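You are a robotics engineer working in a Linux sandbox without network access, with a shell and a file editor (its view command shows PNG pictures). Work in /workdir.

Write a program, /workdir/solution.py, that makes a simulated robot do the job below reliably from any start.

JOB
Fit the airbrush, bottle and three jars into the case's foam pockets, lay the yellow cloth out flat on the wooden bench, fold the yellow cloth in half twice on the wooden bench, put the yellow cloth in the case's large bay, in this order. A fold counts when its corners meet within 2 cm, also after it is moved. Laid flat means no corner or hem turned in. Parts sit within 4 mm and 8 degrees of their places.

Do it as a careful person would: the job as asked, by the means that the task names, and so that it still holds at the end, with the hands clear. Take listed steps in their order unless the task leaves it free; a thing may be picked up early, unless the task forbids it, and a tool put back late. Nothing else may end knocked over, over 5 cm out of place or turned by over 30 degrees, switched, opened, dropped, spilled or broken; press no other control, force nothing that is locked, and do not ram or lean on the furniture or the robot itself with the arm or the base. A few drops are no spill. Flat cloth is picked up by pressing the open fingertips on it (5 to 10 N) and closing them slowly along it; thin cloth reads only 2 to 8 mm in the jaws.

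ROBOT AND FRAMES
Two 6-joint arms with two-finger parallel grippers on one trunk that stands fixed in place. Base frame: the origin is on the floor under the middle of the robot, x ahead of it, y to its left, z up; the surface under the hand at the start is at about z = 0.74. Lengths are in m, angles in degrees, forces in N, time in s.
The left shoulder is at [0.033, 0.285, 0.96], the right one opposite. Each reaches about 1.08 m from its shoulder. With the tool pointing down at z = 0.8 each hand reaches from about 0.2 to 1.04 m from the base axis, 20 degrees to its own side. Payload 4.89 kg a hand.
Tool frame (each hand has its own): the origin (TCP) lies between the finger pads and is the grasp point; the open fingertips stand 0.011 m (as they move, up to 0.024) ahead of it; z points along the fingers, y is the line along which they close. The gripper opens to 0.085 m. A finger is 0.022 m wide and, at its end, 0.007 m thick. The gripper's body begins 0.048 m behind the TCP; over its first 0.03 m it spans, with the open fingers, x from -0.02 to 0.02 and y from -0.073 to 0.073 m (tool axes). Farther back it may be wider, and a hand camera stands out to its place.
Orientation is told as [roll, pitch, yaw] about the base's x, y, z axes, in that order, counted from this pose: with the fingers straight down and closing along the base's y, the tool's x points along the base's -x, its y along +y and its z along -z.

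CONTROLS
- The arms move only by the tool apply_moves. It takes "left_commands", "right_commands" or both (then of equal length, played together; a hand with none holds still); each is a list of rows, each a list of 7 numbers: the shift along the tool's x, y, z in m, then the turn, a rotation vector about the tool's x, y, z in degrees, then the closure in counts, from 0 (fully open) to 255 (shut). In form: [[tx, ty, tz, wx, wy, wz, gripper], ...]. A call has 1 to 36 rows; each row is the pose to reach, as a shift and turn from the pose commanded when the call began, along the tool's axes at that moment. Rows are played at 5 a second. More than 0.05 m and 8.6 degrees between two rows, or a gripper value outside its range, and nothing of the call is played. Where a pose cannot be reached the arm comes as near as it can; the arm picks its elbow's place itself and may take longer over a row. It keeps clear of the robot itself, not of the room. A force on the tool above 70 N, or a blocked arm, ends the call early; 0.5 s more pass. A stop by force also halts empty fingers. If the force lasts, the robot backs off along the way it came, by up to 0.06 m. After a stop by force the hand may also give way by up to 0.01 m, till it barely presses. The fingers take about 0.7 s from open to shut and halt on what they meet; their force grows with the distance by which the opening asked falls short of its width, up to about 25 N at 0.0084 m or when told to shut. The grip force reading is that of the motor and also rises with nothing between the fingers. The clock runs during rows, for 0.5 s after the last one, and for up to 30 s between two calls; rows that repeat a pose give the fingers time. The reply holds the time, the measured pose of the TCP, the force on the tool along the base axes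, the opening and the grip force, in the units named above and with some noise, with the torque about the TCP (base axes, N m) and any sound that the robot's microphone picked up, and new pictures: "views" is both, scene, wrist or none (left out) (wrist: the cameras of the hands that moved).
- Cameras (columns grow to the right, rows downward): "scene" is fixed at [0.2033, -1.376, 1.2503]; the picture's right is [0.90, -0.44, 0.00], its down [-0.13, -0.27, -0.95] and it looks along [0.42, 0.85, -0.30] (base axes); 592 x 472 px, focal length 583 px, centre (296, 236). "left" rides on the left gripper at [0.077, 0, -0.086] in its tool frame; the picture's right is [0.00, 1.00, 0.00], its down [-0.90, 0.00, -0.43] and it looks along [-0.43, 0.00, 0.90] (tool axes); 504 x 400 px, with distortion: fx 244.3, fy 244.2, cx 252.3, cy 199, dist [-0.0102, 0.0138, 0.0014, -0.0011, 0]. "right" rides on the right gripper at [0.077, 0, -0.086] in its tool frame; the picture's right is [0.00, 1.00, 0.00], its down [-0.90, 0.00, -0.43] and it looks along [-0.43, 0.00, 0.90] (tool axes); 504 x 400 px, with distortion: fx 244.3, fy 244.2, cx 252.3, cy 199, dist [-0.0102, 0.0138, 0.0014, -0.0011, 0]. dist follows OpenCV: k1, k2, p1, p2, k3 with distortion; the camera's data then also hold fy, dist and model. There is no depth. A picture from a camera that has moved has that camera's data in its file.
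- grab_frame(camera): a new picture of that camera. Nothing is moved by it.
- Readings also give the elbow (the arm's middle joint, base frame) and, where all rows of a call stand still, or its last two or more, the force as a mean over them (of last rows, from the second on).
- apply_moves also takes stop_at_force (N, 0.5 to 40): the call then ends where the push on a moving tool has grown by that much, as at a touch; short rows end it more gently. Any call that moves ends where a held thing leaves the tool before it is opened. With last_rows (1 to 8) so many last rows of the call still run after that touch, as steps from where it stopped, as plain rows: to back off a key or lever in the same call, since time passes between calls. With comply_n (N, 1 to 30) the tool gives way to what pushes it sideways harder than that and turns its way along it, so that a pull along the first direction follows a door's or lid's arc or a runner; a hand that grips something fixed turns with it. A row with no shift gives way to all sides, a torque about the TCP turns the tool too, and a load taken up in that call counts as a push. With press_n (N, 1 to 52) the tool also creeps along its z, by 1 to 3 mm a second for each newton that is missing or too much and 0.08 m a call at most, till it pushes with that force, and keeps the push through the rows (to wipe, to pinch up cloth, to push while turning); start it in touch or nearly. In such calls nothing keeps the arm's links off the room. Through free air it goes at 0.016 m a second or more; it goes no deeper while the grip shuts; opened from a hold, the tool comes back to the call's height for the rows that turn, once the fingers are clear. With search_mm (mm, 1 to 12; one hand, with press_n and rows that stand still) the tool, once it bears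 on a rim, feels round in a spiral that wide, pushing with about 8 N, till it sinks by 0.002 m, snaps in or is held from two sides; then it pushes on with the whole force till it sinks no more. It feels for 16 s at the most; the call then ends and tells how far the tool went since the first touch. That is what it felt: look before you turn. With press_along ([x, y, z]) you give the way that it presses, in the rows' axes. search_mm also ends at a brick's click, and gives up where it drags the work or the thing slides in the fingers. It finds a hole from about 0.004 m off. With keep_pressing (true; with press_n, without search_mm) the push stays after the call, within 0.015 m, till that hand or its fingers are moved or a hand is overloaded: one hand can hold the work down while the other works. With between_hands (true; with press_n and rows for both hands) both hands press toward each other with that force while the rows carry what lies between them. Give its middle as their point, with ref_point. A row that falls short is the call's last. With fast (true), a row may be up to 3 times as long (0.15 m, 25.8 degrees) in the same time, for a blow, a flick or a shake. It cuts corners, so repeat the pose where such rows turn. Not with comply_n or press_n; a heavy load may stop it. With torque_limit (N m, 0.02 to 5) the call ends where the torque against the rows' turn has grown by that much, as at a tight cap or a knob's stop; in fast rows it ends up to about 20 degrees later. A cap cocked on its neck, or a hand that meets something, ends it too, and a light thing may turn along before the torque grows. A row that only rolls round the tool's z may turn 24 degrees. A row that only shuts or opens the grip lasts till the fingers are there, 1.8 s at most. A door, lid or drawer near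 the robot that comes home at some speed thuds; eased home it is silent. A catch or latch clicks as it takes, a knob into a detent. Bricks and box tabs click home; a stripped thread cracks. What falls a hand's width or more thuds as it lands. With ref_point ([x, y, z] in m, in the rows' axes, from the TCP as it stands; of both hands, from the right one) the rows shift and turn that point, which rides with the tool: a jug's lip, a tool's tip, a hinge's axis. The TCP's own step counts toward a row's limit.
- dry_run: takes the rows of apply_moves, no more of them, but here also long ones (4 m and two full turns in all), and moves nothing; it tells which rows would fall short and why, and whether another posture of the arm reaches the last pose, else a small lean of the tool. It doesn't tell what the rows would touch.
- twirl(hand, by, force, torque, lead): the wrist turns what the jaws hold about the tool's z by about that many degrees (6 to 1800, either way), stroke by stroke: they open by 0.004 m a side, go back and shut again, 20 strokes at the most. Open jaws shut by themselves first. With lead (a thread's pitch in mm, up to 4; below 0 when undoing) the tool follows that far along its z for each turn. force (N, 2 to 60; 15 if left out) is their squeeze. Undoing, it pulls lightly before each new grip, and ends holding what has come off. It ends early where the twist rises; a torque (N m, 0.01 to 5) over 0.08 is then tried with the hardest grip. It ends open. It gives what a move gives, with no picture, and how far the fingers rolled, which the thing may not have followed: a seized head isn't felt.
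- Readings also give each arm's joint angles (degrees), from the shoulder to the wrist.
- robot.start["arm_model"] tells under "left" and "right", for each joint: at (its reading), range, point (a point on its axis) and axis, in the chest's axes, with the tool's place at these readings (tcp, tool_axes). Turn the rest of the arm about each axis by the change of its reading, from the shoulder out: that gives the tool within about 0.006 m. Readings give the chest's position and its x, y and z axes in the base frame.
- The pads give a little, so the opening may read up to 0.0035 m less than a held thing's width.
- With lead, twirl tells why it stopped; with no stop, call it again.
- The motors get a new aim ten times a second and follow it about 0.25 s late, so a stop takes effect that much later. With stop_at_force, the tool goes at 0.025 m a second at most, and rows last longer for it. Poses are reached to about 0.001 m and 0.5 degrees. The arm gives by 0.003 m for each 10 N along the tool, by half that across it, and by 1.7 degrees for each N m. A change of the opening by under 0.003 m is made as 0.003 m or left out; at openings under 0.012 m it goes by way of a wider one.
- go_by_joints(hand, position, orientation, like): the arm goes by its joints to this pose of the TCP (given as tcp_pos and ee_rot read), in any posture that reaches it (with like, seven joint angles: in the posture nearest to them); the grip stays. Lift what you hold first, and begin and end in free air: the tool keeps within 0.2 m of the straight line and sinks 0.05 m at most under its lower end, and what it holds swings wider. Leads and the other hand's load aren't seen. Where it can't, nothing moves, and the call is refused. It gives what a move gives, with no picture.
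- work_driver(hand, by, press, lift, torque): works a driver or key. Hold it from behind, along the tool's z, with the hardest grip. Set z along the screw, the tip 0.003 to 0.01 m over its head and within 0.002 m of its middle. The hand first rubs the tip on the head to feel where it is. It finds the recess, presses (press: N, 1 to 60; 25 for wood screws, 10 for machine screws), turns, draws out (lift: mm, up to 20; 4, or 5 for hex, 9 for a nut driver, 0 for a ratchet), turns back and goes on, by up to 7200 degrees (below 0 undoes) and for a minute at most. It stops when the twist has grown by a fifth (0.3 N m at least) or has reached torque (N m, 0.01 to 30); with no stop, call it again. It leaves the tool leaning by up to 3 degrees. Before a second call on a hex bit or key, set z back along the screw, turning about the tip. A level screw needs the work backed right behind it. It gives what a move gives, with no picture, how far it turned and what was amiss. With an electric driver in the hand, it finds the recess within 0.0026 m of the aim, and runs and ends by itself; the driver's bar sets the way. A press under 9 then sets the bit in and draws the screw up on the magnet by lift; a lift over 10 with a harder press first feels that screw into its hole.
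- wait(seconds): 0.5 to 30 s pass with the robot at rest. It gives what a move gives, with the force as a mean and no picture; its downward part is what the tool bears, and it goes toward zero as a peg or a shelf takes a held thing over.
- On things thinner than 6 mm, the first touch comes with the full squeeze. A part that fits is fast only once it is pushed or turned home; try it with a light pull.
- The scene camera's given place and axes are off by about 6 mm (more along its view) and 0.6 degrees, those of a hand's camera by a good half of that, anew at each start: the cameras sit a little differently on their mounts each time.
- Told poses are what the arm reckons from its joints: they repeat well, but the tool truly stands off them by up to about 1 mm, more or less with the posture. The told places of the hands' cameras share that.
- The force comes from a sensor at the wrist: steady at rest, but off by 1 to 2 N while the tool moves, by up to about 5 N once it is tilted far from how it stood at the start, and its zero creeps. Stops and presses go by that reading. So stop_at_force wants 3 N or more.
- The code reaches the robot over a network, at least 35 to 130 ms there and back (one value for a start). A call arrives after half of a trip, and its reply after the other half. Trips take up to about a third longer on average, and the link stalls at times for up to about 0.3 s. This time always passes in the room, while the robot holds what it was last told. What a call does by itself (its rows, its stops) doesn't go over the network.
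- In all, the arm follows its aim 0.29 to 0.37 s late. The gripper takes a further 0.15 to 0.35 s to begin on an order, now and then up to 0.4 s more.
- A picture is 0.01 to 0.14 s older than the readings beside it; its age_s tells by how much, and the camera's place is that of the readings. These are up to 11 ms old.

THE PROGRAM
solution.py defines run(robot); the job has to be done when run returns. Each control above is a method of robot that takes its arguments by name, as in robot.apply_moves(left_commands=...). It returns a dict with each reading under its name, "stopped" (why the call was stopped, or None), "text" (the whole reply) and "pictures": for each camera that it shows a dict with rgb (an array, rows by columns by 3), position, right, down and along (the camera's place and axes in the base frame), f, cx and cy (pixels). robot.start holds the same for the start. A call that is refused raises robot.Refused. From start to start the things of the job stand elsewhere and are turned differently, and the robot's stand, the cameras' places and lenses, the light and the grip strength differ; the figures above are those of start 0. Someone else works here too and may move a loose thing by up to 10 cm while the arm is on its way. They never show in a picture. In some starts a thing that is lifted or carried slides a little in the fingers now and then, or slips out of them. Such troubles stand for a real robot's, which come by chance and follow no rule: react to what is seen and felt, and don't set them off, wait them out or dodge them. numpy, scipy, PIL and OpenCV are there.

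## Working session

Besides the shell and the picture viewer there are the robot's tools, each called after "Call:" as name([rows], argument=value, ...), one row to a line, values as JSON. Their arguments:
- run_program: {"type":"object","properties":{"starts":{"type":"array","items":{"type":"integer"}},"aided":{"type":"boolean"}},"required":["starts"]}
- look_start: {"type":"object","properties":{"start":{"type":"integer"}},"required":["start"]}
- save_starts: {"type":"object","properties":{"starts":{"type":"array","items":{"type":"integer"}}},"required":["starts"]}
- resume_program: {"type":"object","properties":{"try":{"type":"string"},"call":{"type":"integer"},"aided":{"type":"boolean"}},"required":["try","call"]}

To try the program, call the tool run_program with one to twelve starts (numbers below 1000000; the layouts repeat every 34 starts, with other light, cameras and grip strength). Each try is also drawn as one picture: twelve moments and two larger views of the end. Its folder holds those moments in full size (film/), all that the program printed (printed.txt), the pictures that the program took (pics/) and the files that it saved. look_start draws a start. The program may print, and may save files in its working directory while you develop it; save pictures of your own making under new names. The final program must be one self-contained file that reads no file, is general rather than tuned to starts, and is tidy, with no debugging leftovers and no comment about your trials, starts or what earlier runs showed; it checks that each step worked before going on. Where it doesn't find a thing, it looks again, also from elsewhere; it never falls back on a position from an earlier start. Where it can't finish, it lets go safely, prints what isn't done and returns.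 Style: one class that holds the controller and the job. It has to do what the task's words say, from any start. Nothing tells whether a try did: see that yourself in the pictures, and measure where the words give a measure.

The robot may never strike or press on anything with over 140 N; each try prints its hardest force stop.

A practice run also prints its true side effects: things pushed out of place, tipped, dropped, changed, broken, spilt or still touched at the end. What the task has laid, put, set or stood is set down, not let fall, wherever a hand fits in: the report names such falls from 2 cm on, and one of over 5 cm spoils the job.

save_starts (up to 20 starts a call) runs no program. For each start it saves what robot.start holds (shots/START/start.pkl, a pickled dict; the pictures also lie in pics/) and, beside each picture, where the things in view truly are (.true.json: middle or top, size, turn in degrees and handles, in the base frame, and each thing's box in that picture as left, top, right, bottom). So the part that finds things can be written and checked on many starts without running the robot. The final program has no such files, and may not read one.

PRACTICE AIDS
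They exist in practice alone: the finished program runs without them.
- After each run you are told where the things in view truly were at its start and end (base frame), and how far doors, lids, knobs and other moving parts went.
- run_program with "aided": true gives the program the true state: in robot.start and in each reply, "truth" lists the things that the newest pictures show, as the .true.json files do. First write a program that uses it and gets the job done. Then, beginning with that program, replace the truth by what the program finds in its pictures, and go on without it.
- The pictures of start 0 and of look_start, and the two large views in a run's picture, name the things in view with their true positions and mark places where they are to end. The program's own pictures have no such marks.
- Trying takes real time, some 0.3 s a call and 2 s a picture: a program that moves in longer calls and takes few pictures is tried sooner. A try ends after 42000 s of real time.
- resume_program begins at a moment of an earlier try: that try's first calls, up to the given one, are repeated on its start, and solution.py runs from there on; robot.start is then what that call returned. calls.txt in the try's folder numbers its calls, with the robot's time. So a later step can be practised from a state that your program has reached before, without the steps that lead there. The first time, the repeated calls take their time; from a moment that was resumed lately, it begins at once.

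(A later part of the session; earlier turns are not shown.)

```bash
cd /workdir && cat src/10_class.py src/20_arm.py src/30_motion.py src/60_space.py src/dev.py
```

```text
class Job:
    """The robot's controller and the job that it does."""

    def __init__(self, robot):
        self.robot = robot
        self.reading = dict(robot.start)
        self.closure = {hand: 0 for hand in HANDS}
        self.mount = {hand: np.zeros(6) for hand in HANDS}
        self.top = 0.74
        self.bench = None
        self.boxes = {}
        self.arms = {}
        for hand in HANDS:
            self.measure_arm(hand)

    # ------------------------------------------------------------------ arm geometry

    def measure_arm(self, hand):
        model = self.robot.start["arm_model"][hand]
        chest = np.array(self.robot.start["chest position"])
        real = [0, 1, 3, 4, 5, 6]
        point = np.array(model["point"])[real] + chest
        axis = np.array(model["axis"])[real]
        tcp, axes = np.array(model["tcp"]) + chest, np.array(model["tool_axes"]).T
        across = unit(axis[1] * [1, 1, 0])
        ahead = np.cross(across, UP)
        in_plane = lambda v: np.hypot(v @ ahead, v[2])
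        arm = Record(base=point[0], side=float((point[4] - point[0]) @ across),
                     upper=in_plane(point[2] - point[1]), fore=in_plane(point[3] - point[2]),
                     wrist=abs((point[5] - point[4]) @ axis[4]), hand=float((tcp - point[4]) @ axes[:, 2]),
                     limits=np.array(model["range"])[real], zero=np.zeros(6),
                     sign=np.sign([axis[0][2], 1, 1, axis[3] @ across, axis[4] @ ahead, axis[5] @ axes[:, 2]]))
        self.arms[hand] = arm
        arm.zero = np.array(model["at"])[real] - self.posture(hand, tcp, axes, wrapped=False).joints

    def posture(self, hand, p, R, wrapped=True):
        """Elbow-up joint angles and link ends for a tool pose; None where it is out of reach."""
        arm = self.arms[hand]
        z = R[:, 2]
        centre = p - arm.hand * z
        span = norm((centre - arm.base)[:2])
        if span < abs(arm.side) + 0.08:
            return None
        swing = heading(centre - arm.base) - np.degrees(np.arcsin(arm.side / span))
        ahead, across = toward(swing), toward(swing + 90)
        link = unit(np.cross(z, across))
        wrist = centre - arm.wrist * link - arm.side * across
        out, rise = (wrist - arm.base) @ ahead, wrist[2] - arm.base[2]
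        cos_bend = (out ** 2 + rise ** 2 - arm.upper ** 2 - arm.fore ** 2) / (2 * arm.upper * arm.fore)
        if abs(cos_bend) > 1:
            return None
        bend = np.arccos(cos_bend)
        lift = np.arctan2(rise, out) + np.arctan2(arm.fore * np.sin(bend), arm.upper + arm.fore * cos_bend)
        elbow = arm.base + arm.upper * (np.cos(lift) * ahead + np.sin(lift) * UP)
        dip = angle_about(across, ahead, link) + np.degrees(lift - bend)
        joints = arm.zero + arm.sign * [swing, -np.degrees(lift), np.degrees(bend), dip,
                                        angle_about(link, np.cross(across, link), z),
                                        angle_about(z, link, -R[:, 0])]
        if wrapped:
            middle = arm.limits.mean(axis=1)
            joints = middle + wrap(joints - middle)
        return Record(joints=joints, elbow=elbow, wrist=wrist, knuckle=centre - arm.wrist * link, centre=centre,
                      across=across, link=link)

    def outline(self, hand, p, R, margin=4.0):
        """The arm at a pose as balls (x, y, z, radius), from the shoulder out; None where the pose is awkward."""
        arm, q = self.arms[hand], self.posture(hand, p, R)
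        if q is None or np.any(q.joints < arm.limits[:, 0] + margin) or np.any(q.joints > arm.limits[:, 1] - margin):
            return None
        if q.joints[2] < 2 + 3 * margin or abs(q.joints[4] - 90) > 72:
            return None
        side, z = arm.side * q.across, R[:, 2]
        links = [(arm.base + side, q.elbow + side, 0.06, 5), (q.elbow, q.wrist, 0.055, 7),
                 (q.wrist, q.knuckle, 0.05, 3), (q.knuckle - 0.015 * q.link, q.centre, 0.048, 3),
                 (q.centre - 0.015 * z, p - 0.09 * z, 0.047, 5)]
        balls = [np.c_[np.linspace(a, b, count), np.full(count, radius)] for a, b, radius, count in links]
        return np.vstack(balls + [np.c_[p + HAND_BALLS[:, :3] @ R.T, HAND_BALLS[:, 3]]])

    def room(self, hand, p, R, margin=4.0):
        """Clearance of the arm from the bench, what stands on it, the walls and the robot; -1 if out of reach."""
        balls = self.outline(hand, p, R, margin)
        if balls is None:
            return -1.0
        x, y, z, radius = balls[8:-3].T
        gaps = [z - self.top, np.maximum(x - 0.15, z - 0.9), self.bench.left - y, self.bench.far - x]
        gaps += [np.hypot(np.maximum(outside(box, balls[8:-3]), 0), np.maximum(z - box.top, 0)) for box in self.boxes.values()]
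        upper_arm, wrist = balls[:4], balls[15:]
        return float(min(np.min(np.array(gaps) - radius), gap_between(upper_arm, wrist)))

    def apart(self, poses):
        """Clearance between the two arms; a hand that isn't named stays where it is."""
        balls = [self.outline(hand, *poses.get(hand, self.pose(hand)), margin=-2.0) for hand in HANDS]
        return -1.0 if balls[0] is None or balls[1] is None else gap_between(*balls)

    def leeway(self, rows):
        """The least clearance of any kind along planned rows; -1 where a wrist would have to unwind."""
        total = len(next(iter(rows.values())))
        least, rolls = 1.0, None
        for k in sorted({*range(0, total, 1 + total // 12), total - 1}):
            poses = {hand: rows[hand][k] for hand in rows}
            least = min(least, self.apart(poses), *(self.room(hand, *poses[hand], margin=2.0) for hand in poses))
            if least <= -1:
                break
            before, rolls = rolls, np.array([self.posture(hand, *poses[hand]).joints[5] for hand in poses])
            if before is not None and np.abs(rolls - before).max() > 180:
                return -1.0
        return least

    # ------------------------------------------------------------------ motion

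    def pose(self, hand):
        return np.array(self.reading[hand + "_tcp_pos"], float), tool(*self.reading[hand + "_ee_rot"])

    def opening(self, hand):
        return float(self.reading[hand + "_gripper_width"])

    def force(self, hand):
        return np.array(self.reading[hand + "_ft_force"], float)

    def between(self, hand, start, end):
        """The straight way from one pose to another, rolling the wrist the way that its range allows."""
        (p0, R0), (p1, R1) = start, end
        local = R0.T @ R1
        axis = np.cross(UP, local[:, 2])
        swing = unit(axis) * np.degrees(np.arctan2(norm(axis), local[2, 2]))
        twist = heading((Rotation.from_rotvec(-swing, degrees=True).as_matrix() @ local)[:, 0])
        place = lambda t, roll: (p0 + t * (p1 - p0),
                                 R0 @ Rotation.from_rotvec(t * swing, degrees=True).as_matrix() @ turn(UP, t * roll))
        postures = [self.posture(hand, *place(t, twist)) for t in np.linspace(0, 1, 9)]
        rolls = np.array([q.joints[5] for q in postures if q is not None])
        if len(rolls) > 1:
            extra = (rolls[-1] - rolls[0]) - wrap(np.diff(rolls)).sum()
            twist += 360.0 * round(extra / 360.0) * self.arms[hand].sign[5]
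        return (lambda t: place(t, twist)), norm(p1 - p0), norm(swing), abs(twist)

    def plan(self, targets, speed, turn_speed=38.0):
        """Poses, row by row, that take the hands through their waypoints together, easing in and out."""
        legs = {}
        for hand, points in targets.items():
            points = [self.pose(hand)] + list(points)
            legs[hand] = [self.between(hand, a, b) for a, b in zip(points, points[1:])]
        count = max(len(leg) for leg in legs.values())
        lasts = [max(max(leg[k][1] / speed, np.hypot(leg[k][2], leg[k][3]) / turn_speed, 1e-4)
                     for leg in legs.values() if k < len(leg)) for k in range(count)]
        ends = np.concatenate([[0], np.cumsum(lasts)])
        steps = int(np.ceil(ends[-1] * 5))
        pace = np.array([0.5] + [1.0] * (steps - 1) + [0.5, 0.15]) if steps > 1 else np.array([0.8, 0.2])
        rows = {hand: [] for hand in targets}
        for moment in np.cumsum(pace) / pace.sum() * ends[-1]:
            k = int(min(np.searchsorted(ends, moment, side="right") - 1, count - 1))
            for hand, leg in legs.items():
                rows[hand].append(leg[k][0](min((moment - ends[k]) / lasts[k], 1.0)) if k < len(leg) else leg[-1][0](1.0))
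        return rows

    def play(self, poses, closures=None, **options):
        """Plays rows of absolute poses; True where all of them were played."""
        total = len(next(iter(poses.values())))
        calls = int(np.ceil(total / 36))
        origin = {hand: self.pose(hand) for hand in poses}
        for chunk in np.array_split(np.arange(total), calls):
            commands = {}
            for hand, rows in poses.items():
                p0, R0 = origin[hand]
                grips = (closures or {}).get(hand) or [self.closure[hand]] * total
                commands[hand + "_commands"] = [
                    [*map(float, R0.T @ (rows[k][0] - p0)),
                     *map(float, Rotation.from_matrix(R0.T @ rows[k][1]).as_rotvec(degrees=True)), int(grips[k])]
                    for k in chunk]
                origin[hand] = rows[chunk[-1]]
                self.closure[hand] = int(grips[chunk[-1]])
            reply = self.robot.apply_moves(**commands, **options)
            self.reading.update(reply)
            if reply["stopped"] or "out of reach" in reply["text"]:
                return False
        return True

    def move(self, targets, speed=0.22, opening=None, turn_speed=38.0, **options):
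        """Takes each hand in targets through its list of poses; the jaws go to the opening on the way."""
        if opening is not None:
            for hand in targets:
                self.closure[hand] = self.counts(opening)
        return self.play(self.plan(targets, speed, turn_speed), **options)

    def hurry(self, targets, **options):
        """A brisk move, for empty hands in free air."""
        return self.move(targets, speed=0.38, turn_speed=70.0, fast=True, **options)

    def travel(self, goals, brisk=False, **options):
        """Takes the hands to their goals by the first of a few ways that keeps clear of everything."""
        raised = lambda pose, z: (at_height(pose[0], max(pose[0][2], self.top + z)), pose[1])
        ways = [[{hand: [goal] for hand, goal in goals.items()}]]
        for z in (0.18, 0.3):
            ways.append([{hand: [raised(self.pose(hand), z), raised(goal, z), goal] for hand, goal in goals.items()}])
        ways.append([{hand: [raised(self.pose(hand), 0.18), self.park(hand), raised(goal, 0.18), goal]
                      for hand, goal in goals.items()}])
        best = None
        for way in ways:
            least = self.leeway(self.plan(way[0], 0.22))
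            if best is None or least > best[0] + 0.003:
                best = (least, way[0])
            if least > 0.012:
                break
        return self.hurry(best[1], **options) if brisk else self.move(best[1], **options)

    def park(self, hand):
        side = 1 if hand == "left" else -1
        return np.array([0.45, 0.38 * side, self.top + 0.28]), tool(yaw=-45 * side)

    def go(self, hand, p=None, R=None, **options):
        here, axes = self.pose(hand)
        return self.move({hand: [(here if p is None else np.asarray(p, float), axes if R is None else R)]}, **options)

    def shift(self, hands, by, **options):
        return self.move({hand: [(self.pose(hand)[0] + by, self.pose(hand)[1])] for hand in hands}, **options)

    @staticmethod
    def counts(opening):
        return int(round(np.clip(255 * (1 - opening / FULL_OPENING), 0, 255)))

    def jaws(self, hands, opening, rows=1, **options):
        """Takes the jaws to an opening, over so many rows."""
        closures = {hand: [round(c) for c in np.linspace(self.closure[hand], self.counts(opening), rows + 1)[1:]]
                    for hand in hands}
        return self.play({hand: [self.pose(hand)] * rows for hand in hands}, closures, **options)

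    def rest(self, seconds=0.5):
        self.reading.update(self.robot.wait(seconds=seconds))

    def look(self, camera):
        """A new picture, with the camera's place corrected by what is known of its mount."""
        self.reading_extra = self.robot.grab_frame(camera=camera)
        view = add_colours(as_view(self.reading_extra["pictures"][camera]))
        view.camera = camera
        return view

    # ------------------------------------------------------------------ room on the bench

    def free(self, points, lowest=0.0, edge=True):
        """Level distance of points from the bench's ends and from all that stands higher than so much on it."""
        x, y = points[..., 0], points[..., 1]
        gaps = [self.bench.far - x, self.bench.left - y, y - self.bench.right] + [x - self.bench.near] * edge
        return np.min(gaps + [outside(box, points) for box in self.boxes.values() if box.top > self.top + lowest], axis=0)

    def bench_grid(self, step):
        x, y = np.mgrid[max(self.bench.near, 0.3):1.0:step, -0.45:0.55:step]
        return np.column_stack([x.ravel(), y.ravel(), np.full(x.size, self.top)])

    def within_reach(self, hand, points, nearest=0.33, farthest=0.88):
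        span = np.linalg.norm((points - self.arms[hand].base)[..., :2], axis=-1)
        return (span > nearest) & (span < farthest)



import pickle, time, sys
LOG = open('dev.txt', 'w', buffering=1)
def say(*a): print(*a, file=LOG)
np.set_printoptions(precision=3, suppress=True, linewidth=200)
class Dev(Job):
    def __init__(s, robot):
        s.log = []; s.t0 = time.time()
        super().__init__(robot)
        s.T = robot.start.get('truth')
    def look(s, camera, tag=''):
        v = super().look(camera)
        s.T = s.reading_extra.get('truth', s.T)
        s.log.append(dict(cam=camera, tag=tag, pic=s.reading_extra['pictures'][camera], truth=s.reading_extra.get('truth'),
                          reading={k: x for k, x in s.reading.items() if k not in ('pictures', 'text', 'arm_model', 'truth')}))
        return v
    def play(s, poses, closures=None, **o):
        lee = s.leeway(poses) if s.bench else 0
        ok = super().play(poses, closures, **o)
        r = s.reading
        say('   [%.0f/%.0f]' % (r['clock'], time.time() - s.t0), ' | '.join(f"{h[0]} {r[h+'_tcp_pos']} {r[h+'_ee_rot']} w={r[h+'_gripper_width']} F={r[h+'_ft_force']}" for h in poses), 'lee %.3f' % lee, (r['stopped'] or '')[:70],
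              *[l[:150] for l in r['text'].split('\n') if 'out of reach' in l or 'sound' in l or 'heard' in l])
        return ok
    def true(s, name):
        return [o for o in s.T if o['name'] == name]
    def cloth(s, cam='scene', tag=''):
        s.look(cam, tag); c = s.true('yellow cloth')[0]
        say('CLOTH', tag, {k: c[k] for k in c if k not in ('name', 'box', 'corners')})
        return np.array(c['own_corners'])
    def save(s):
        pickle.dump(s.log, open('log.pkl', 'wb'))


def run(robot):
    j = Dev(robot)
    try:
        experiment(j)
    except Exception as e:
        import traceback; say(traceback.format_exc()); print('ERR', repr(e)[:120])
    finally:
        j.save()
```

```bash
cd /workdir && cat src/70_air.py src/75_lay.py exp/common.py exp/c5.py exp/d1.py
```

```text
    # ------------------------------------------------------------------ the cloth in the air

    def side_poses(self, hand, point, pitches):
        """Headings and axes in which a hand may come at a hanging point, the easiest first."""
        ahead = heading(point - self.arms[hand].base)
        inward = -np.sign(self.arms[hand].base[1])
        for swing, pitch in itertools.product((0, 15, -15, 30, -30, 45, 60), pitches):
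            course = ahead + inward * swing
            yield toward(course), tool(0, pitch, course)

    def station(self, holder):
        """A place high over free bench to hang the cloth, and a pose from which the other hand sees it there."""
        hand = OTHER[holder]
        grid = self.bench_grid(0.02)
        grid = grid[self.within_reach(holder, grid, 0.36, 0.70) & self.within_reach(hand, grid, 0.55, 0.9)]
        merit = np.minimum(self.free(grid, 0.02), 0.14) - 0.15 * np.abs(grid[:, 1])
        for spot in grid[np.argsort(-merit)]:
            place = spot + HANG_HEIGHT * UP
            if self.room(holder, place, tool(), margin=3.0) < 0:
                continue
            for course, R in self.side_poses(hand, place, (-62, -52)):
                p = spot + 0.22 * UP - 0.29 * course - R @ CAMERA_PLACE
                if self.room(hand, p, R) > 0.025:
                    return place, (p, R)
        raise Trouble("there is no room to hang the cloth up")

    def hanging_length(self, holder):
        """How far the cloth hangs below the holder, roughly."""
        p, view = self.pose(holder)[0], self.look("scene")
        across = unit(np.cross(UP, p - view.origin))
        drops = np.arange(0.03, 0.47, 0.005)
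        sheet = p - drops[:, None, None] * UP + np.arange(-0.13, 0.13, 0.003)[:, None] * across
        seen = (sample(yellow(view), project(view, sheet)) > 0.5).any(axis=1)
        return float(drops[seen].max()) if seen.sum() > 8 else 0.0

    def hanging_shape(self, holder, length):
        """Spins the hanging cloth before the other hand's camera; gives its lower end as points in the holder's axes."""
        step = 0.003
        grid = np.mgrid[-0.135:0.135:step, -0.135:0.135:step, length - 0.11:length + 0.05:step].reshape(3, -1).T
        way = -np.sign(self.posture(holder, *self.pose(holder)).joints[5] * self.arms[holder].sign[5]) or 1.0
        for k in range(4):
            if k:
                self.go(holder, R=self.pose(holder)[1] @ turn(UP, 45 * way), turn_speed=42)
            p, R = self.pose(holder)
            view = self.look(OTHER[holder])
            possible = grown(yellow(view), 1) | own_fingers(view)
            grid = grid[sample(possible, project(view, p + grid @ R.T)) > 0.5]
        return grid

    @staticmethod
    def hold_on(shape, rise):
        """Where to take the hanging shape (holder's axes, z downward), so far above its lowest tip.

        Gives the grasp point and the level direction from which to come."""
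        length = np.sort(shape[:, 2])[-3]
        tip = shape[shape[:, 2] > length - 0.006].mean(axis=0)
        end = shape[(shape[:, 2] > length - rise - 0.012) & (np.linalg.norm(shape - tip, axis=1) < 0.03 + 1.6 * rise)]
        band = end[end[:, 2] < length - rise + 0.012]
        best = None
        for course in range(0, 360, 10):
            frame = np.column_stack([toward(course), toward(course + 90), UP])
            back, side, _ = (band @ frame).T
            depth = max((tip @ frame)[0] - 0.002, back.max() - 0.03) if rise < 0.03 else back.max() - 0.014
            point = frame @ [depth, np.median(side[back > depth - 0.02]), length - rise]
            behind, beside, down = ((shape - point) @ frame).T
            level = down > -0.014 - 0.36 * np.maximum(behind, -0.02)
            touched = level & (behind > -0.024) & (np.abs(beside) > 0.03) & (np.abs(beside) < 0.06)
            palm = (behind > 0.04) & (down > -0.03 - 0.36 * behind) & (np.abs(beside) < 0.07)
            cost = 0.5 * (touched.sum() + palm.sum()) + 10000 * side.std()
            if best is None or cost < best[0]:
                best = (cost, point, toward(course))
        return best[1:]

    def take_in_air(self, holder, point, outward):
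        """The free hand takes the hanging cloth at a point given in the holder's axes."""
        hand = OTHER[holder]
        p, R = self.pose(holder)
        best = None
        for order, (course, axes) in enumerate(self.side_poses(hand, p, (-70, -60))):
            spun = tool(yaw=heading(course) + 180 - heading(TOOL_DOWN @ outward))
            for height in (0.14, 0.12, 0.17):
                place = at_height(p, self.top + height + point[2])
                target = place + spun @ point
                before = target - 0.085 * course
                gap = min(self.room(holder, place, spun, margin=2.0), self.room(hand, target, axes), self.room(hand, before, axes))
                score = min(gap, 0.025) - 1e-4 * order
                if best is None or score > best[0]:
                    best = (score, place, spun, target, before, axes)
        _, place, spun, target, before, axes = best
        self.closure[hand] = self.counts(0.08)
        self.move({holder: [(place, spun)], hand: [(before - 0.02 * axes[:, 2], axes)]}, turn_speed=42)
        self.move({hand: [(before, axes), (target, axes)]}, speed=0.12)
        self.jaws([hand], 0.0, rows=2)
        return self.opening(hand) > HOLDS_CLOTH

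    def level_hands(self, low, goals):
        """Swings the hand that holds the lower end up round the other one, till both are at their goals."""
        high = OTHER[low]
        start = {hand: self.pose(hand) for hand in HANDS}
        first, last = start[low][0] - start[high][0], goals[low][0] - goals[high][0]
        ways = {hand: self.between(hand, start[hand], goals[hand])[0] for hand in HANDS}
        targets = {hand: [] for hand in HANDS}
        for t in (0.25, 0.5, 0.75, 1.0):
            p, R = ways[high](t)
            line = unit(unit(first) * np.cos(t * np.pi / 2) + unit(last) * np.sin(t * np.pi / 2))
            targets[high].append((p, R))
            targets[low].append((p + line * (norm(first) + t * (norm(last) - norm(first)) - 0.02 * np.sin(t * np.pi)),
                                 ways[low](t)[1]))
        return self.move(targets, speed=0.2, turn_speed=42)

    def abreast(self, middle, span, course=90.0):
        """Both hands pointing down, the left one at the course from the right one, their cameras outward."""
        return {hand: (middle + side * span / 2 * toward(course), tool(yaw=course - 90 - 90 * side))
                for hand, side in zip(HANDS, (1, -1))}

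    def span(self):
        return norm(self.pose("left")[0] - self.pose("right")[0])

    def stretch(self, rows=12):
        """Draws the cloth taut between the hands, gently."""
        p, R = self.pose("left")
        away = R.T @ unit(p - self.pose("right")[0])
        self.play({"left": [(p, R)] * rows}, press_n=3, press_along=[float(v) for v in away])
        return self.span()

    # ------------------------------------------------------------------ pinching and laying

    def pinch(self, grips, opening, press=8, drift=None):
        """Pinches the lying cloth. While its jaws close, a hand drifts by so much, to let one finger stand still."""
        for hand in grips:
            self.closure[hand] = self.counts(opening)
        goals = {hand: self.park(hand) for hand in HANDS}
        goals.update({hand: (p + 0.06 * UP, R) for hand, (p, R) in grips.items()})
        self.travel(goals, brisk=True)
        self.move({hand: [(p + 0.008 * UP, R)] for hand, (p, R) in grips.items()}, speed=0.07)
        share = [0.0] * 4 + list(np.linspace(0, 1, 9)[1:]) + [1.0] * 2
        rows = {hand: [(self.pose(hand)[0] + t * (drift[hand] if drift else 0), self.pose(hand)[1]) for t in share]
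                for hand in grips}
        self.play(rows, {hand: [round(self.closure[hand] + t * (255 - self.closure[hand])) for t in share] for hand in grips},
                  press_n=press)
        self.shift(list(grips), 0.025 * UP, speed=0.06)
        return all(self.opening(hand) > HOLDS_CLOTH for hand in grips)

    def unpinch(self, outward, opening, pull=0.01, press=5):
        """Sets the pinched pleats down and draws them flat, opening the jaws with the fingertips on the cloth."""
        self.move({hand: [(at_height(self.pose(hand)[0] - 0.012 * way, self.top + FINGER_REACH + 0.004), self.pose(hand)[1])]
                   for hand, way in outward.items()}, speed=0.04)
        share = [0.0] * 3 + list(np.linspace(0, 1, 8)[1:]) + [1.0]
        rows = {hand: [(self.pose(hand)[0] + t * (opening / 2 + 0.012 + pull) * way, self.pose(hand)[1]) for t in share]
                for hand, way in outward.items()}
        self.play(rows, {hand: [self.counts(t * opening) for t in share] for hand in outward}, press_n=press)
        self.shift(list(outward), 0.07 * UP, speed=0.12)

    def grip_choices(self, places):
        """Poses for hands that close along given directions at given places, the roomiest first."""
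        found = []
        for flips in itertools.product((-90, 90), repeat=len(places)):
            grips = {hand: (at_height(p, self.top + FINGER_REACH), tool(yaw=heading(closing) + flip))
                     for (hand, (p, closing)), flip in zip(places.items(), flips)}
            gap = min(self.apart({**{hand: self.park(hand) for hand in HANDS}, **grips}),
                      *(self.room(hand, *grips[hand], margin=2.5) for hand in grips))
            if gap > 0.004:
                roll = sum(max(abs(self.posture(hand, *grips[hand]).joints[5]) - 100, 0) for hand in grips)
                found.append((min(self.apart(grips), 0.1) * (len(grips) - 1) - 0.001 * roll, grips))
        return [grips for _, grips in sorted(found, key=lambda entry: -entry[0])]

    @staticmethod
    def in_frame(poses, out):
        """Poses as seen from their middle, looking in the direction out."""
        frame, middle = turn(UP, out), np.mean([p for p, _ in poses.values()], axis=0)
        return {hand: (frame.T @ (p - middle) * [1, 1, 0], frame.T @ R) for hand, (p, R) in poses.items()}

    def drag_way(self, hold, end, out, depth, slide=0.08, height=0.045, tilt=0.0):
        """Waypoints that lay down cloth hanging so deep under the fingers, trailing as they move in the direction out."""
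        frame, touch = turn(UP, out), depth + FINGER_REACH
        steps = [(-depth - slide, touch + 0.03, 0), (-depth - slide + 0.005, touch + 0.012, 0), (-depth, touch - 0.02, 0),
                 (-0.02, height + 0.008, tilt), (0.0, height, tilt)]
        return {hand: [(at_height(end + frame @ (p + [x, 0, 0]), self.top + z), frame @ turn([0, 1, 0], lean) @ R)
                       for x, z, lean in steps] for hand, (p, R) in hold.items()}

    def plan_lay(self, grips, facing, outline, depth, final, **way):
        """Finds where to lay what the hands hold. The outline is seen from their middle, looking as they will drag."""
        grid, hold = self.bench_grid(0.015), self.in_frame(grips, facing)
        found = []
        for out in range(-180, 180, 10):
            frame, ends = turn(UP, out), grid
            if abs(wrap(out - facing)) > 120 or (len(hold) == 2 and unit(frame @ (hold["left"][0] - hold["right"][0]))[1] < -0.01):
                continue
            for hand, (p, _) in hold.items():
                ends = ends[self.within_reach(hand, ends + frame @ p, 0.33, 0.9)
                            & self.within_reach(hand, ends + frame @ (p - [depth + 0.08, 0, 0]), 0.3, 0.85)]
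            if len(ends):
                lying = ends[:, None] + outline @ frame.T
                gap = np.minimum(self.free(lying, 0.0 if final else 0.02).min(axis=1),
                                 self.free(lying - 0.07 * toward(out), 0.02, edge=False).min(axis=1) + 0.02)
                merit = np.minimum(gap, 0.045) + 0.1 * np.minimum(self.free(lying).min(axis=1), 0.08)
                merit -= 0.01 * abs(np.sin(np.radians(out))) + 0.03 * np.linalg.norm(lying.mean(axis=1)[:, :2] - [0.62, 0], axis=1)
                found += [(merit[k], gap[k], ends[k], out) for k in np.argsort(-merit)[:12]]
        for _, gap, end, out in sorted(found, key=lambda entry: -entry[0])[:100]:
            points = self.drag_way(hold, end, out, depth, **way)
            if self.leeway({hand: [(grips[hand][0] + 0.05 * UP, grips[hand][1])] + points[hand] for hand in hold}) > 0.008:
                return Record(hold=hold, points=points, end=end, out=out, gap=gap)
        return None

    def carry_to(self, goals):
        """Carries the cloth between both hands to their goals, turning the pair as one."""
        start = {hand: self.pose(hand) for hand in HANDS}
        middles = [(poses["left"][0] + poses["right"][0]) / 2 for poses in (start, goals)]
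        lines = [poses["left"][0] - poses["right"][0] for poses in (start, goals)]
        swing = wrap(heading(lines[1]) - heading(lines[0]))
        targets = {hand: [] for hand in HANDS}
        for t in np.linspace(0, 1, 2 + int(abs(swing) / 15))[1:]:
            line = toward(heading(lines[0]) + t * swing) * (norm(lines[0]) + t * (norm(lines[1]) - norm(lines[0])))
            for hand, side in zip(HANDS, (0.5, -0.5)):
                targets[hand].append((middles[0] + t * (middles[1] - middles[0]) + side * line,
                                      turn(UP, (t - 1) * swing) @ goals[hand][1]))
        return self.move(targets, speed=0.18)

    def drag(self, points):
        return (self.move({hand: way[1:-1] for hand, way in points.items()}, speed=0.12)
                and self.move({hand: way[-1:] for hand, way in points.items()}, speed=0.06))

def which_start(j):
    import os
    return int(os.getcwd().split('start')[-1].split('_')[0])
def setup(j):
    T=json.load(open(f'/workdir/shots/{which_start(j)%34}/pics/000_scene.true.json'))['things']
    get=lambda n:[o for o in T if o['name']==n]
    b=get('wooden bench')[0]['top']
    j.bench=Record(near=b[0]-.395,far=b[0]+.395,left=b[1]+.595,right=b[1]-.595)
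    for n,top in(('airbrush case',.80),('airbrush board',.748)):
        o=get(n)[0]; j.boxes[n]=box_at(o['centre'],o['yaw'],o['size'],top)
    j.boxes['shirt']=box_at([b[0]+.1,b[1]+.387],0,[.26,.26],.85)
    for k,o in enumerate(get('mixing jar')+get('cleaner bottle')): j.boxes[k]=box_at(o['centre'],0,[.06,.06],.74+2*(o['centre'][2]-.74))
import json
def overhead(j,p,z=1.14,tag=''):
    h='left' if p[1]>-.02 else 'right'
    best=None
    for yaw in (0,heading(p-j.arms[h].base),90,-90,180):
        R=tool(0,0,yaw); q=at_height(p,z)-.085*toward(yaw)-R@CAMERA_PLACE
        if j.room(h,q,R)>.01: break
    j.travel({h:(q,R),OTHER[h]:j.park(OTHER[h])},brisk=True,opening=.085); return j.cloth(h,tag)
def cloth_mid(j): return np.array(j.true('yellow cloth')[0]['centre'])
def near(j,C,h):
    d=np.linalg.norm(C-j.pose(h)[0],axis=1); return int(d.argmin()),round(float(d.min()),3)
def let_go(j,hands,w=.05,by=None):
    j.jaws(hands,w,rows=2); j.move({h:[(j.pose(h)[0]+(by if by is not None else 0),j.pose(h)[1]),(j.pose(h)[0]+(by if by is not None else 0)+.08*UP,j.pose(h)[1])] for h in hands},speed=.15)
def bite(j):
    mid=cloth_mid(j); overhead(j,mid,tag='heap'); v=add_colours(as_view(j.log[-1]['pic']))
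    m=patches(yellow(v),100)[0]; P=on_plane(v,np.argwhere(opened(m,6))[:,::-1],j.top+.02); c=P.mean(0)
    d=np.linalg.norm(P-c,axis=1)+.5*np.minimum(j.free(P),.06); far=P[d.argmax()]; u=unit(far-c); p=far-.025*u
    A='right' if p[1]<.2 else 'left'
    g=j.grip_choices({A:(p,np.cross(UP,u))})[0]; ok=j.pinch(g,.06,6); say('bite',ok,j.opening(A)); j.shift([A],.2*UP)
    return A
def open_in_air(j,rise):
    A=bite(j); side={'left':1,'right':-1}
    for rnd in range(5):
        B=OTHER[A]; place,view=j.station(A)
        j.closure[B]=0; j.move({A:[j.pose(A),(place,j.pose(A)[1])],B:[(j.pose(B)[0]+[0,.05*side[B],0],j.pose(B)[1]),view]})
        L=j.hanging_length(A)
        if L<.1: say('lost'); A=bite(j); continue
        j.go(A,at_height(place,min(place[2],j.top+.15+L)))
        S=j.hanging_shape(A,L); L2=S[:,2].max(); C=np.array(j.true('yellow cloth')[0]['own_corners'])
        p,R=j.pose(A); say('AIR',rnd,'len',L,round(L2,3),'true low',(C[C[:,2].argmin()]-p)@R,'held',near(j,C,A),j.opening(A))
        done=L2>.37 and rnd>0
        hold=j.hold_on(S,rise if done else .022); ok=j.take_in_air(A,*hold); C=j.cloth(B,'took'); say('AIR hold',hold,ok,j.opening(B),near(j,C,B),(C[near(j,C,B)[0]]-j.pose(B)[0])@j.pose(B)[1])
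        if not ok: j.jaws([B],.08); j.go(B,j.pose(B)[0]-.08*j.pose(B)[1][:,2]); continue
        d=j.span(); sp=max(d-.025,.17)
        j.level_hands(B,j.abreast(at_height(place,j.top+.38)+[0,0,0],sp))
        if done: return
        j.jaws([A],.085,rows=2); A=B
def tri_lay(j):
    d=j.stretch(); C=j.cloth('scene','diag'); say('AIR span',d,[near(j,C,h) for h in HANDS],C[:,2].min()-j.pose('left')[0][2])
    u,v=np.mgrid[0:1.01:.2,-1:1.01:.2]; out=np.c_[(.02-.27*u).ravel(),(v*(.24-.19*u)).ravel(),0*u.ravel()]
    g={h:j.pose(h) for h in HANDS}
    pl=max([p for p in (j.plan_lay(g,o,out,.22,False,height=.032) for o in (0,180)) if p],key=lambda p:p.gap); say('tri plan',pl.end,pl.out,pl.gap)
    j.carry_to({h:w[0] for h,w in pl.points.items()}); j.drag(pl.points); let_go(j,HANDS)
    return pl.end-.08*toward(pl.out)
def square(depth,half=.165):
    u,v=np.mgrid[0:1.01:.125,-1:1.01:.25]; return np.c_[(.33*(1-u)-depth).ravel(),(v*half).ravel(),0*u.ravel()]
def sides(C): return np.array([norm(C[i]-C[(i+1)%4]) for i in range(4)]+[norm(C[0]-C[2]),norm(C[1]-C[3])])
exec(open('/workdir/exp/common.py').read())
def relay(j,C,V,first):
    mid=cloth_mid(j); v=add_colours(as_view(j.log[-1]['pic'])); m=yellow(v)
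    A=np.array([toward(x) for x in range(0,360,10)])
    cover=[sample(m,project(v,c+.025*A)).mean() for c in C]
    opts=[]
    for i in range(4):
        for t in(1,-1):
            e=(i,(i+t)%4); a=unit((C[e[1]]-C[e[0]])*[1,1,0]); b=np.cross(UP,a); b*=np.sign(b@(mid-C[e[0]]))
            if a[1]>.2: continue
            opts.append((norm(C[e[0]]-C[e[1]])-.1*(abs(cover[e[0]]-.25)+abs(cover[e[1]]-.25))*first-.05*a[1],e,a,b))
    w=(.045,.045,.05)[V]; depth=(.27,.285,.30)[V]; pl=None
    for _,e,a,b in sorted(opts,key=lambda o:-o[0]):
        way={'left':(b,unit(a+b),unit(a+b))[V],'right':(b,unit(b-a),unit(b-a))[V]}
        places={h:(C[k]+(.014,.018,-.005)[V]*way[h]+w/2*way[h]+(V==0)*.016*a*sg,way[h]) for h,k,sg in zip(HANDS,e,(1,-1))}
        for g in j.grip_choices(places)[:2]:
            g2={h:(p+w/2*way[h],R) for h,(p,R) in g.items()}
            pl=j.plan_lay(g2,heading(-b),square(depth),depth,True)
            if pl: break
        if pl and pl.gap>0: break
    if not pl: raise RuntimeError('no pair')
    ok=j.pinch(g,w,8,{h:w/2*way[h] for h in HANDS}); C2=j.cloth('left','pinched'); j.look('right','pinched')
    say('PINCH V',V,e,[j.opening(h) for h in HANDS],[(C2[k]-j.pose(h)[0])@np.column_stack([way[h],np.cross(UP,way[h]),UP]) for h,k in zip(HANDS,e)])
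    if not ok:
        j.shift(HANDS,-.02*UP); let_go(j,HANDS); return mid
    j.move({h:[(j.pose(h)[0]+.12*UP+.08*b,j.pose(h)[1]),(at_height(j.pose(h)[0]+.14*b,j.top+depth+.055),j.pose(h)[1])] for h in HANDS},speed=.18)
    d0=j.span(); d=j.stretch(10); C2=j.cloth('scene','stretched'); say('STRETCH',d0,d,C2[:,2]-j.pose('left')[0][2],pl.end,pl.out,pl.gap)
    hold={h:(unit(p)*(d-.002)/2,R) for h,(p,R) in pl.hold.items()}
    pts=j.drag_way(hold,pl.end,pl.out,depth)
    j.carry_to({h:w[0] for h,w in pts.items()}); j.drag(pts); j.cloth('left','dragged')
    Rz=turn(UP,pl.out-heading(-b)); j.unpinch({h:-Rz@way[h] for h in HANDS},w,pull=(.01,.003,.003)[V])
    return pl.end-.13*toward(pl.out)
def fold(j,places,out,tilt,press,opening):
    g=j.grip_choices(places)[0]; H=list(g); middle=np.mean([p for p,R in g.values()],0)
    ok=j.pinch(g,opening,press); depth=.165-opening/2
    pts=j.drag_way(j.in_frame(g,out),middle+.08*toward(out),out,depth,slide=.06,height=.036 if tilt else .03,tilt=tilt)
    j.move({h:[(at_height(j.pose(h)[0],pts[h][0][0][2]),j.pose(h)[1]),pts[h][0]] for h in H},speed=.12); C=j.cloth('scene','fold hang'); say('FOLD',tilt,[j.opening(h) for h in H],C[:,2]-j.pose(H[0])[0][2],(C-j.pose(H[0])[0])@toward(out))
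    j.drag(pts); let_go(j,H,.025 if tilt else .05,by=(.035*toward(out)+.01*UP) if tilt else None)
def experiment(j):
    s=which_start(j); k=s//34; setup(j); open_in_air(j,.022); mid=tri_lay(j)
    for rnd in range(6):
        C=overhead(j,mid,tag='laid'); o=j.true('yellow cloth')[0]['lies_open']; print('open',o,end=' '); mid=cloth_mid(j); say('LAID',o,sides(C),C[:,2]-.74)
        if sides(C)[:4].min()>.305 and o>.93 and rnd>=3: break
        if rnd==5: return
        mid=relay(j,C,(k+rnd)%3,rnd==0)
    tilt=(0,35)[k%2]
    M=(C+np.roll(C,-1,0))/2; i=int(M[:,1].argmax()); l,r=M[i],M[(i+2)%4]; a=unit((l-r)*[1,1,0]); b=np.cross(UP,a); b*=np.sign(b[0])*(1 if mid[0]<.65 else -1)
    fold(j,{'left':(l-.022*a,b),'right':(r+.022*a,b)},heading(b),tilt,8,.05)
    C=overhead(j,mid,tag='fold1'); F=np.column_stack([a,b,UP]); say('FOLD1',((C-C[0])@F).tolist().__repr__() and ((C-C[0])@F).ravel()); print('fold1',np.sort(sides(C))[:2],end=' '); mid=cloth_mid(j)
    h='left' if mid[1]>0 else 'right'; c=mid+a*((C.mean(0)-mid)@a); a*=(1 if j.free(c+.2*a)>j.free(c-.2*a) else -1)
    fold(j,{h:(c,a)},heading(a),tilt,10,.055)
    C=overhead(j,mid,tag='fold2'); say('FOLD2',((C-C[0])@np.column_stack([a,b,UP])).ravel()); print('fold2',sides(C).max(),end=' '); mid=cloth_mid(j)
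    for n in range(2):
        V=(k+n)%3; K=C.mean(0); way=(unit(a+b),a,-a)[V]; w=.06
        p=(K+.02*way,K+.04*b+.02*a,mid+.085*a-.022*a)[V]
        g=j.grip_choices({h:(p,way)})[0]; g={h:(g[h][0]+.004*UP,turn(np.cross(way,UP),5)@g[h][1])}
        j.pinch(g,w,10,{h:w/2*way}); depth=(.18,.115,.115)[V]; out=heading(-way); g={h:j.pose(h)}
        pts=j.drag_way(j.in_frame(g,out),g[h][0],out,depth,slide=.05)
        j.move({h:[(at_height(g[h][0]+depth/2*way,pts[h][0][0][2]),g[h][1]),pts[h][0]]},speed=.12); C=j.cloth('scene','carry'); say('CARRY',V,j.opening(h),C[:,2]-j.pose(h)[0][2],sides(C).max())
        j.drag(pts); j.unpinch({h:-way},w); C=overhead(j,mid,tag='set'); say('SET',((C-C[0])@np.column_stack([a,b,UP])).ravel()); mid=cloth_mid(j)
        if sides(C).max()>.05: break
exec(open('/workdir/exp/common.py').read())
def experiment(j):
    setup(j); T=json.load(open(f'/workdir/shots/{which_start(j)%34}/pics/000_scene.true.json'))['things']
    j.look('scene','start')
    for x,pitch in((.46,0),(.66,-8)):
        j.hurry({'left':[(np.array([x,.34,1.08]),tool(0,pitch,0))],'right':[(np.array([x,-.2,1.08]),tool(0,pitch,0))]})
        for h in HANDS: j.look(h,'survey')
    for h,k in(('left',1),('right',-1)): pass
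    j.travel({h:j.park(h) for h in HANDS},brisk=True)
    for h in HANDS: j.look(h,'park')
    for o in T:
        if o['name'] not in('airbrush','mixing jar','cleaner bottle'): continue
        c=np.array(o['centre']); h='left'
        top=c[2]+(o['size'][2]/2 if o['tilt']<45 else .016)
        for yaw in(0,45,-45,90,-90):
            R=tool(yaw=yaw); a=at_height(c,max(top+.11,.885))+.06*toward(yaw); b=at_height(c,max(top+.065,.865))
            if min(j.room(h,a,R),j.room(h,b,R))>.005: break
        else: say('no view',o); continue
        j.travel({h:(a,R)},brisk=True,opening=.055); j.look(h,'over '+o['name']); j.go(h,b); j.look(h,'pre '+o['name']); j.go(h,b+.04*UP)
    o=[o for o in T if o['name']=='airbrush case'][0]; c=np.array(o['centre'])-.1*toward(o['yaw']+90)
    j.travel({'left':j.park('left')},brisk=True,opening=.085)
    for yaw in(-100,0,80,160):
        R=tool(yaw=yaw); p=at_height(c,.9)+.04*toward(yaw)
        if j.room('right',p,R)<.005: continue
        j.travel({'right':(p,R)},brisk=True); j.look('right','case')
    j.jaws(['right'],0); j.look('right','shut')
```

```bash
cd /workdir && cat tools/lib.py tools/build.py tools/t_survey.py tools/t_close.py tools/show.sh tools/fake.py tools/dry.py
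```

```text
import pickle,json,sys,glob,os
sys.path.insert(0,'/workdir/tools')
from mont import mont
import build
exec(build.source())
def log(run): return pickle.load(open(glob.glob(f'/workdir/runs/{run}/log.pkl')[0],'rb'))
def bgr(v,sc=1):
    im=np.ascontiguousarray(v.rgb[...,::-1]); return im if sc==1 else cv2.resize(im,None,fx=sc,fy=sc,interpolation=cv2.INTER_AREA if sc<1 else cv2.INTER_CUBIC)
def true(e,name): return [o for o in (e['truth'] or []) if o['name']==name]
def corners_on(e,sc=1):
    v=as_view(e['pic']); im=bgr(v,sc); c=true(e,'yellow cloth')
    if c:
        for k,p in enumerate(project(v,c[0]['own_corners'])*sc):
            cv2.circle(im,tuple(map(int,p)),4,(0,0,255),1); cv2.putText(im,str(k),(int(p[0])+5,int(p[1])),0,.4,(255,0,0),1)
    return im
def topview(e,mid,half=.22,res=.001,z=.742,mark=True):
    v=as_view(e['pic']); n=int(2*half/res); u=(np.arange(n)-n/2)*res
    P=np.stack(np.broadcast_arrays(mid[0]-u[:,None],mid[1]-u[None,:],z),-1); px=project(v,P).astype(np.float32)
    im=cv2.remap(bgr(v),px[...,0],px[...,1],cv2.INTER_CUBIC); c=true(e,'yellow cloth')
    if c and mark:
        for k,p in enumerate(c[0]['own_corners']):
            q=(int(n/2-(p[1]-mid[1])/res),int(n/2-(p[0]-mid[0])/res)); cv2.circle(im,q,3,(0,0,255),1); cv2.putText(im,f'{k}:{round((p[2]-.74)*1000)}',(q[0]+4,q[1]-3),0,.35,(255,0,0),1)
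    return im
def cloth_top(e,half=.22,res=.0012): return topview(e,true(e,'yellow cloth')[0]['centre'],half,res)
def rect(v,mid,yaw,hx,hy,res,z):
    """top view in a frame: x right, y up"""
    x=np.arange(-hx,hx,res); y=np.arange(hy,-hy,-res); X,Y=np.meshgrid(x,y)
    P=at_height(mid,z)+X[...,None]*toward(yaw)+Y[...,None]*toward(yaw+90); px=project(v,P).astype(np.float32)
    return cv2.remap(bgr(v),px[...,0],px[...,1],cv2.INTER_CUBIC)
def gamma(im,g=.6): return (255*(im/255.)**g).astype(np.uint8)

def rpose(r,h): return np.array(r[h+'_tcp_pos']),tool(*r[h+'_ee_rot'])
def mounts(s):
    f=f'/workdir/v/mount{s}.pkl'
    if not os.path.exists(f):
        st=pickle.load(open(f'/workdir/shots/{s}/start.pkl','rb')); M={'scene':np.zeros(6)}
        for h in HANDS:
            v=in_tool_axes(as_view(st['pictures'][h]),rpose(st,h)); V=[v]
            if s<12: V+=[Record(**{**vars(v),'rgb':e['pic']['rgb']}) for e in log(f'009_start{s}') if e['cam']==h and e['tag']=='survey']
            M[h],q=mount_error(V); M[h+'q']=q
        pickle.dump(M,open(f,'wb'))
    return pickle.load(open(f,'rb'))
def things(s): return json.load(open(f'/workdir/shots/{s}/pics/000_scene.true.json'))['things']
def cview(e,s):
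    v=add_colours(remounted(as_view(e['pic']),mounts(s%34)[e['cam']] if s<24 else np.zeros(6))); h=e['cam']
    if h!='scene':
        p,R=rpose(e['reading'],h); hide(v,[p+b@R.T for b in gripper_bodies(e['reading'][h+'_gripper_width'])])
    return v
def draw_part(im,v,part,col=(0,255,0),sc=1):
    for c,(P,W) in part_outline(part.kind,part.R.T@(v.origin-part.p)).items():
        for p in (project(v,part.p+P@part.R.T)+.5)*sc-.5: cv2.circle(im,tuple(np.round(np.clip(p,-9,3000)).astype(int).tolist()),0,col,-1)
"""build.py [experiment]: joins src into solution.py"""
import glob,sys
def source(): return ''.join(open(f).read() for f in sorted(glob.glob('/workdir/src/[0-9]*.py')))
if __name__=='__main__':
    s=source()
    if len(sys.argv)>1: s+=open('/workdir/src/dev.py').read()+open(f'/workdir/exp/{sys.argv[1]}.py').read()
    else: s+='\ndef run(robot):\n    Job(robot).run()\n'
    compile(s,'solution.py','exec'); open('/workdir/solution.py','w').write(s)
exec(open('/workdir/tools/lib.py').read()); import time
KIND={'airbrush':AIRBRUSH,'mixing jar':JAR,'cleaner bottle':BOTTLE}; ims=[]
for s in map(int,sys.argv[1:]):
    t=time.time(); L=log(f'009_start{s}'); V=[cview(e,s) for e in L if e['tag']=='survey']; T=things(s); get=lambda n:[o for o in T if o['name']==n]
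    b=find_bench(V,.74); B=get('wooden bench')[0]['top']; bo=find_board(V,.74,b.grid); o=get('airbrush board')[0]; c=spot_case(V,.74,b.grid); c2,q=fit_case(V,.74,c,(6,4,2,2)); oc=get('airbrush case')[0]; tc=np.r_[oc['centre'][:2],oc['yaw']]
    sh=find_heap(V,lambda v:tinted(v,'teal'),.74,.1,b.grid); f=lambda d:np.r_[d[:2]*1e3,wrap(d[2])].round(1)
    print(s,'bench',np.round([b.near+.395-B[0],b.left-.595-B[1]],3),'board',((bo.middle-o['centre'])[:2]*1e3).round(0),(bo.yaw-o['yaw']+90)%180-90,'case',f(c-tc),f(c2-tc),round(q,2),'shirt',(sh.middle-B)[:2].round(2),sh.half.round(2),'t %.1f'%(time.time()-t))
    cb=box_at(c2[:2],c2[2],CASE_SIZE,0); out=''
    for n,k in KIND.items():
        for p in find_parts(k,V,.74,lambda q:b.near<q[0]<b.far and b.right<q[1]<b.left and outside(cb,q)>0):
            d=[middle_of(p)-o['centre'] for o in get(n)]; i=np.argmin(np.linalg.norm(d,axis=1))
            out+=f" {k.name[0]} {p.score:.2f} {(d[i]*1e3).round(0).astype(int)} {np.degrees(np.arccos(p.R[2,2])):.0f}/{get(n)[i]['tilt']};"
    print('  ',out.replace('[ ','[').replace('  ',' '),'t %.1f'%(time.time()-t))
exec(open('/workdir/tools/lib.py').read()); import time
KIND={'airbrush':AIRBRUSH,'mixing jar':JAR,'cleaner bottle':BOTTLE}; ims=[]
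for s in map(int,sys.argv[2:]):
    t=time.time(); L=log(f'009_start{s}'); out=''
    for i,e in enumerate(L):
        if not e['tag'].startswith('over'): continue
        n=e['tag'][5:]; k=KIND[n]; V=[cview(e,s),cview(L[i+1],s)]; at=np.array(L[i+1]['reading']['left_tcp_pos'])
        o=min([o for o in things(s) if o['name']==n],key=lambda o:norm((o['centre']-at)[:2]))
        P=find_parts(k,V,.74,lambda q:norm((q-at)[:2])<.08)
        if not P: out+=f' {k.name[0]} NONE;'; continue
        p=min(P,key=lambda p:norm(middle_of(p)-o['centre'])); yaw=wrap(heading(p.R[:,0])-o['yaw']) if k is AIRBRUSH else 0
        out+=f" {k.name[0]} {p.score:.2f}{[round(q.score,2) for q in P if q is not p] or ''} {((middle_of(p)-o['centre'])*1e3).round(1)} {np.degrees(np.arccos(p.R[2,2])):.0f}/{o['tilt']} {round(yaw,1) or ''};"
        if p.score<.62:
          for v in V:
            im=gamma(bgr(v,2),.7); draw_part(im,v,p,sc=2); c=np.clip((project(v,middle_of(p))*2).astype(int),110,690); ims.append(im[c[1]-110:c[1]+110,c[0]-110:c[0]+110])
    print(s,out.replace('[ ','[').replace('  ',' ').replace('0.','.'),'t %.1f'%(time.time()-t))
pickle.dump(ims,open(f'/tmp/ims{sys.argv[1]}.pkl','wb'))
#!/bin/bash
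# show.sh run "regex" starts...
r=$1; re=$2; shift 2
for s in "$@"; do echo == $s; grep -E "^($re)" /workdir/runs/${r}_start$s/dev.txt | sed -E 's/array//g; s/np.float64//g; s/([0-9]\.[0-9]{4})[0-9]+/\1/g; s/ +/ /g; s/0\./\./g; s/AIR hold \(.*\]\)\)/ hold/' | cut -c1-150; done
"""Runs solution.py against a kinematic stand-in (no physics) to catch slips in the code."""
import pickle,json,sys,os,numpy as np
from scipy.spatial.transform import Rotation as Ro
class Fake:
    class Refused(Exception): pass
    def __init__(s,n,pics=None):
        s.start=pickle.load(open(f'/workdir/shots/{n}/start.pkl','rb')); s.start['truth']=json.load(open(f'/workdir/shots/{n}/pics/000_scene.true.json'))['things']
        s.r={k:v for k,v in s.start.items() if k not in('pictures','arm_model')}; s.r['text']=''; s.r['stopped']=None
    def apply_moves(s,left_commands=None,right_commands=None,fast=False,**k):
        D=np.diag([-1.,1,-1])
        for h,c in(('left',left_commands),('right',right_commands)):
            if c is None: continue
            a=np.array([[0]*7]+c); m=3 if fast else 1
            assert len(c)<=36 and np.linalg.norm(np.diff(a[:,:3],axis=0),axis=1).max()<=.05*m,('step',np.linalg.norm(np.diff(a[:,:3],axis=0),axis=1).max())
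            rs=Ro.from_rotvec(a[:,3:6],degrees=True); t=np.degrees((rs[:-1].inv()*rs[1:]).magnitude()).max(); assert t<=8.6*m,('turn',t)
            R=Ro.from_euler('xyz',s.r[h+'_ee_rot'],degrees=True).as_matrix()@D
            s.r[h+'_tcp_pos']=(s.r[h+'_tcp_pos']+R@a[-1,:3]).round(4).tolist()
            s.r[h+'_ee_rot']=Ro.from_matrix(R@rs[-1].as_matrix()@D).as_euler('xyz',degrees=True).round(1).tolist()
            s.r[h+'_gripper_width']=round(max(.0853*(1-a[-1,6]/255),.002),4); n=len(c)
        s.r['clock']+=n*.2+.6
        return dict(s.r)
    def wait(s,seconds): s.r['clock']+=seconds; return dict(s.r)
    def grab_frame(s,camera): return dict(pictures=s.start['pictures'],truth=s.start['truth'],text='',stopped=None)
import sys,os,runpy
sys.path.insert(0,'/workdir/tools'); from fake import Fake
for s in sys.argv[1:]:
    d=f'/tmp/f_start{s}'; os.makedirs(d,exist_ok=True); os.chdir(d)
    g=runpy.run_path('/workdir/solution.py'); J=g['Job']; np=g['np']
    J.hanging_length=lambda s,h:.38
    J.hanging_shape=lambda s,h,L:np.array([[x,y,z] for x in np.arange(-.06,.06,.003) for y in(0,.003) for z in np.arange(.3,.39,.003) if abs(x)<.39-z])
    F=Fake(int(s)%34); c=[o for o in F.start["truth"] if o["name"]=="yellow cloth"][0]; m=c["centre"]; c["own_corners"]=[[m[0]+a*.165,m[1]+b*.165,.741] for a,b in((1,1),(1,-1),(-1,-1),(-1,1))]; c["lies_open"]=1; g["run"](F); t=open('dev.txt').read()
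    import re; lee=[float(x) for x in re.findall(r'lee (\S+)',t)]
    print('\n',s,len(lee),[(k,l) for k,l in enumerate(lee) if l<.005],[l for l in t.split('\n') if 'plan' in l][:2], t[-600:] if 'Traceback' in t else '')
```

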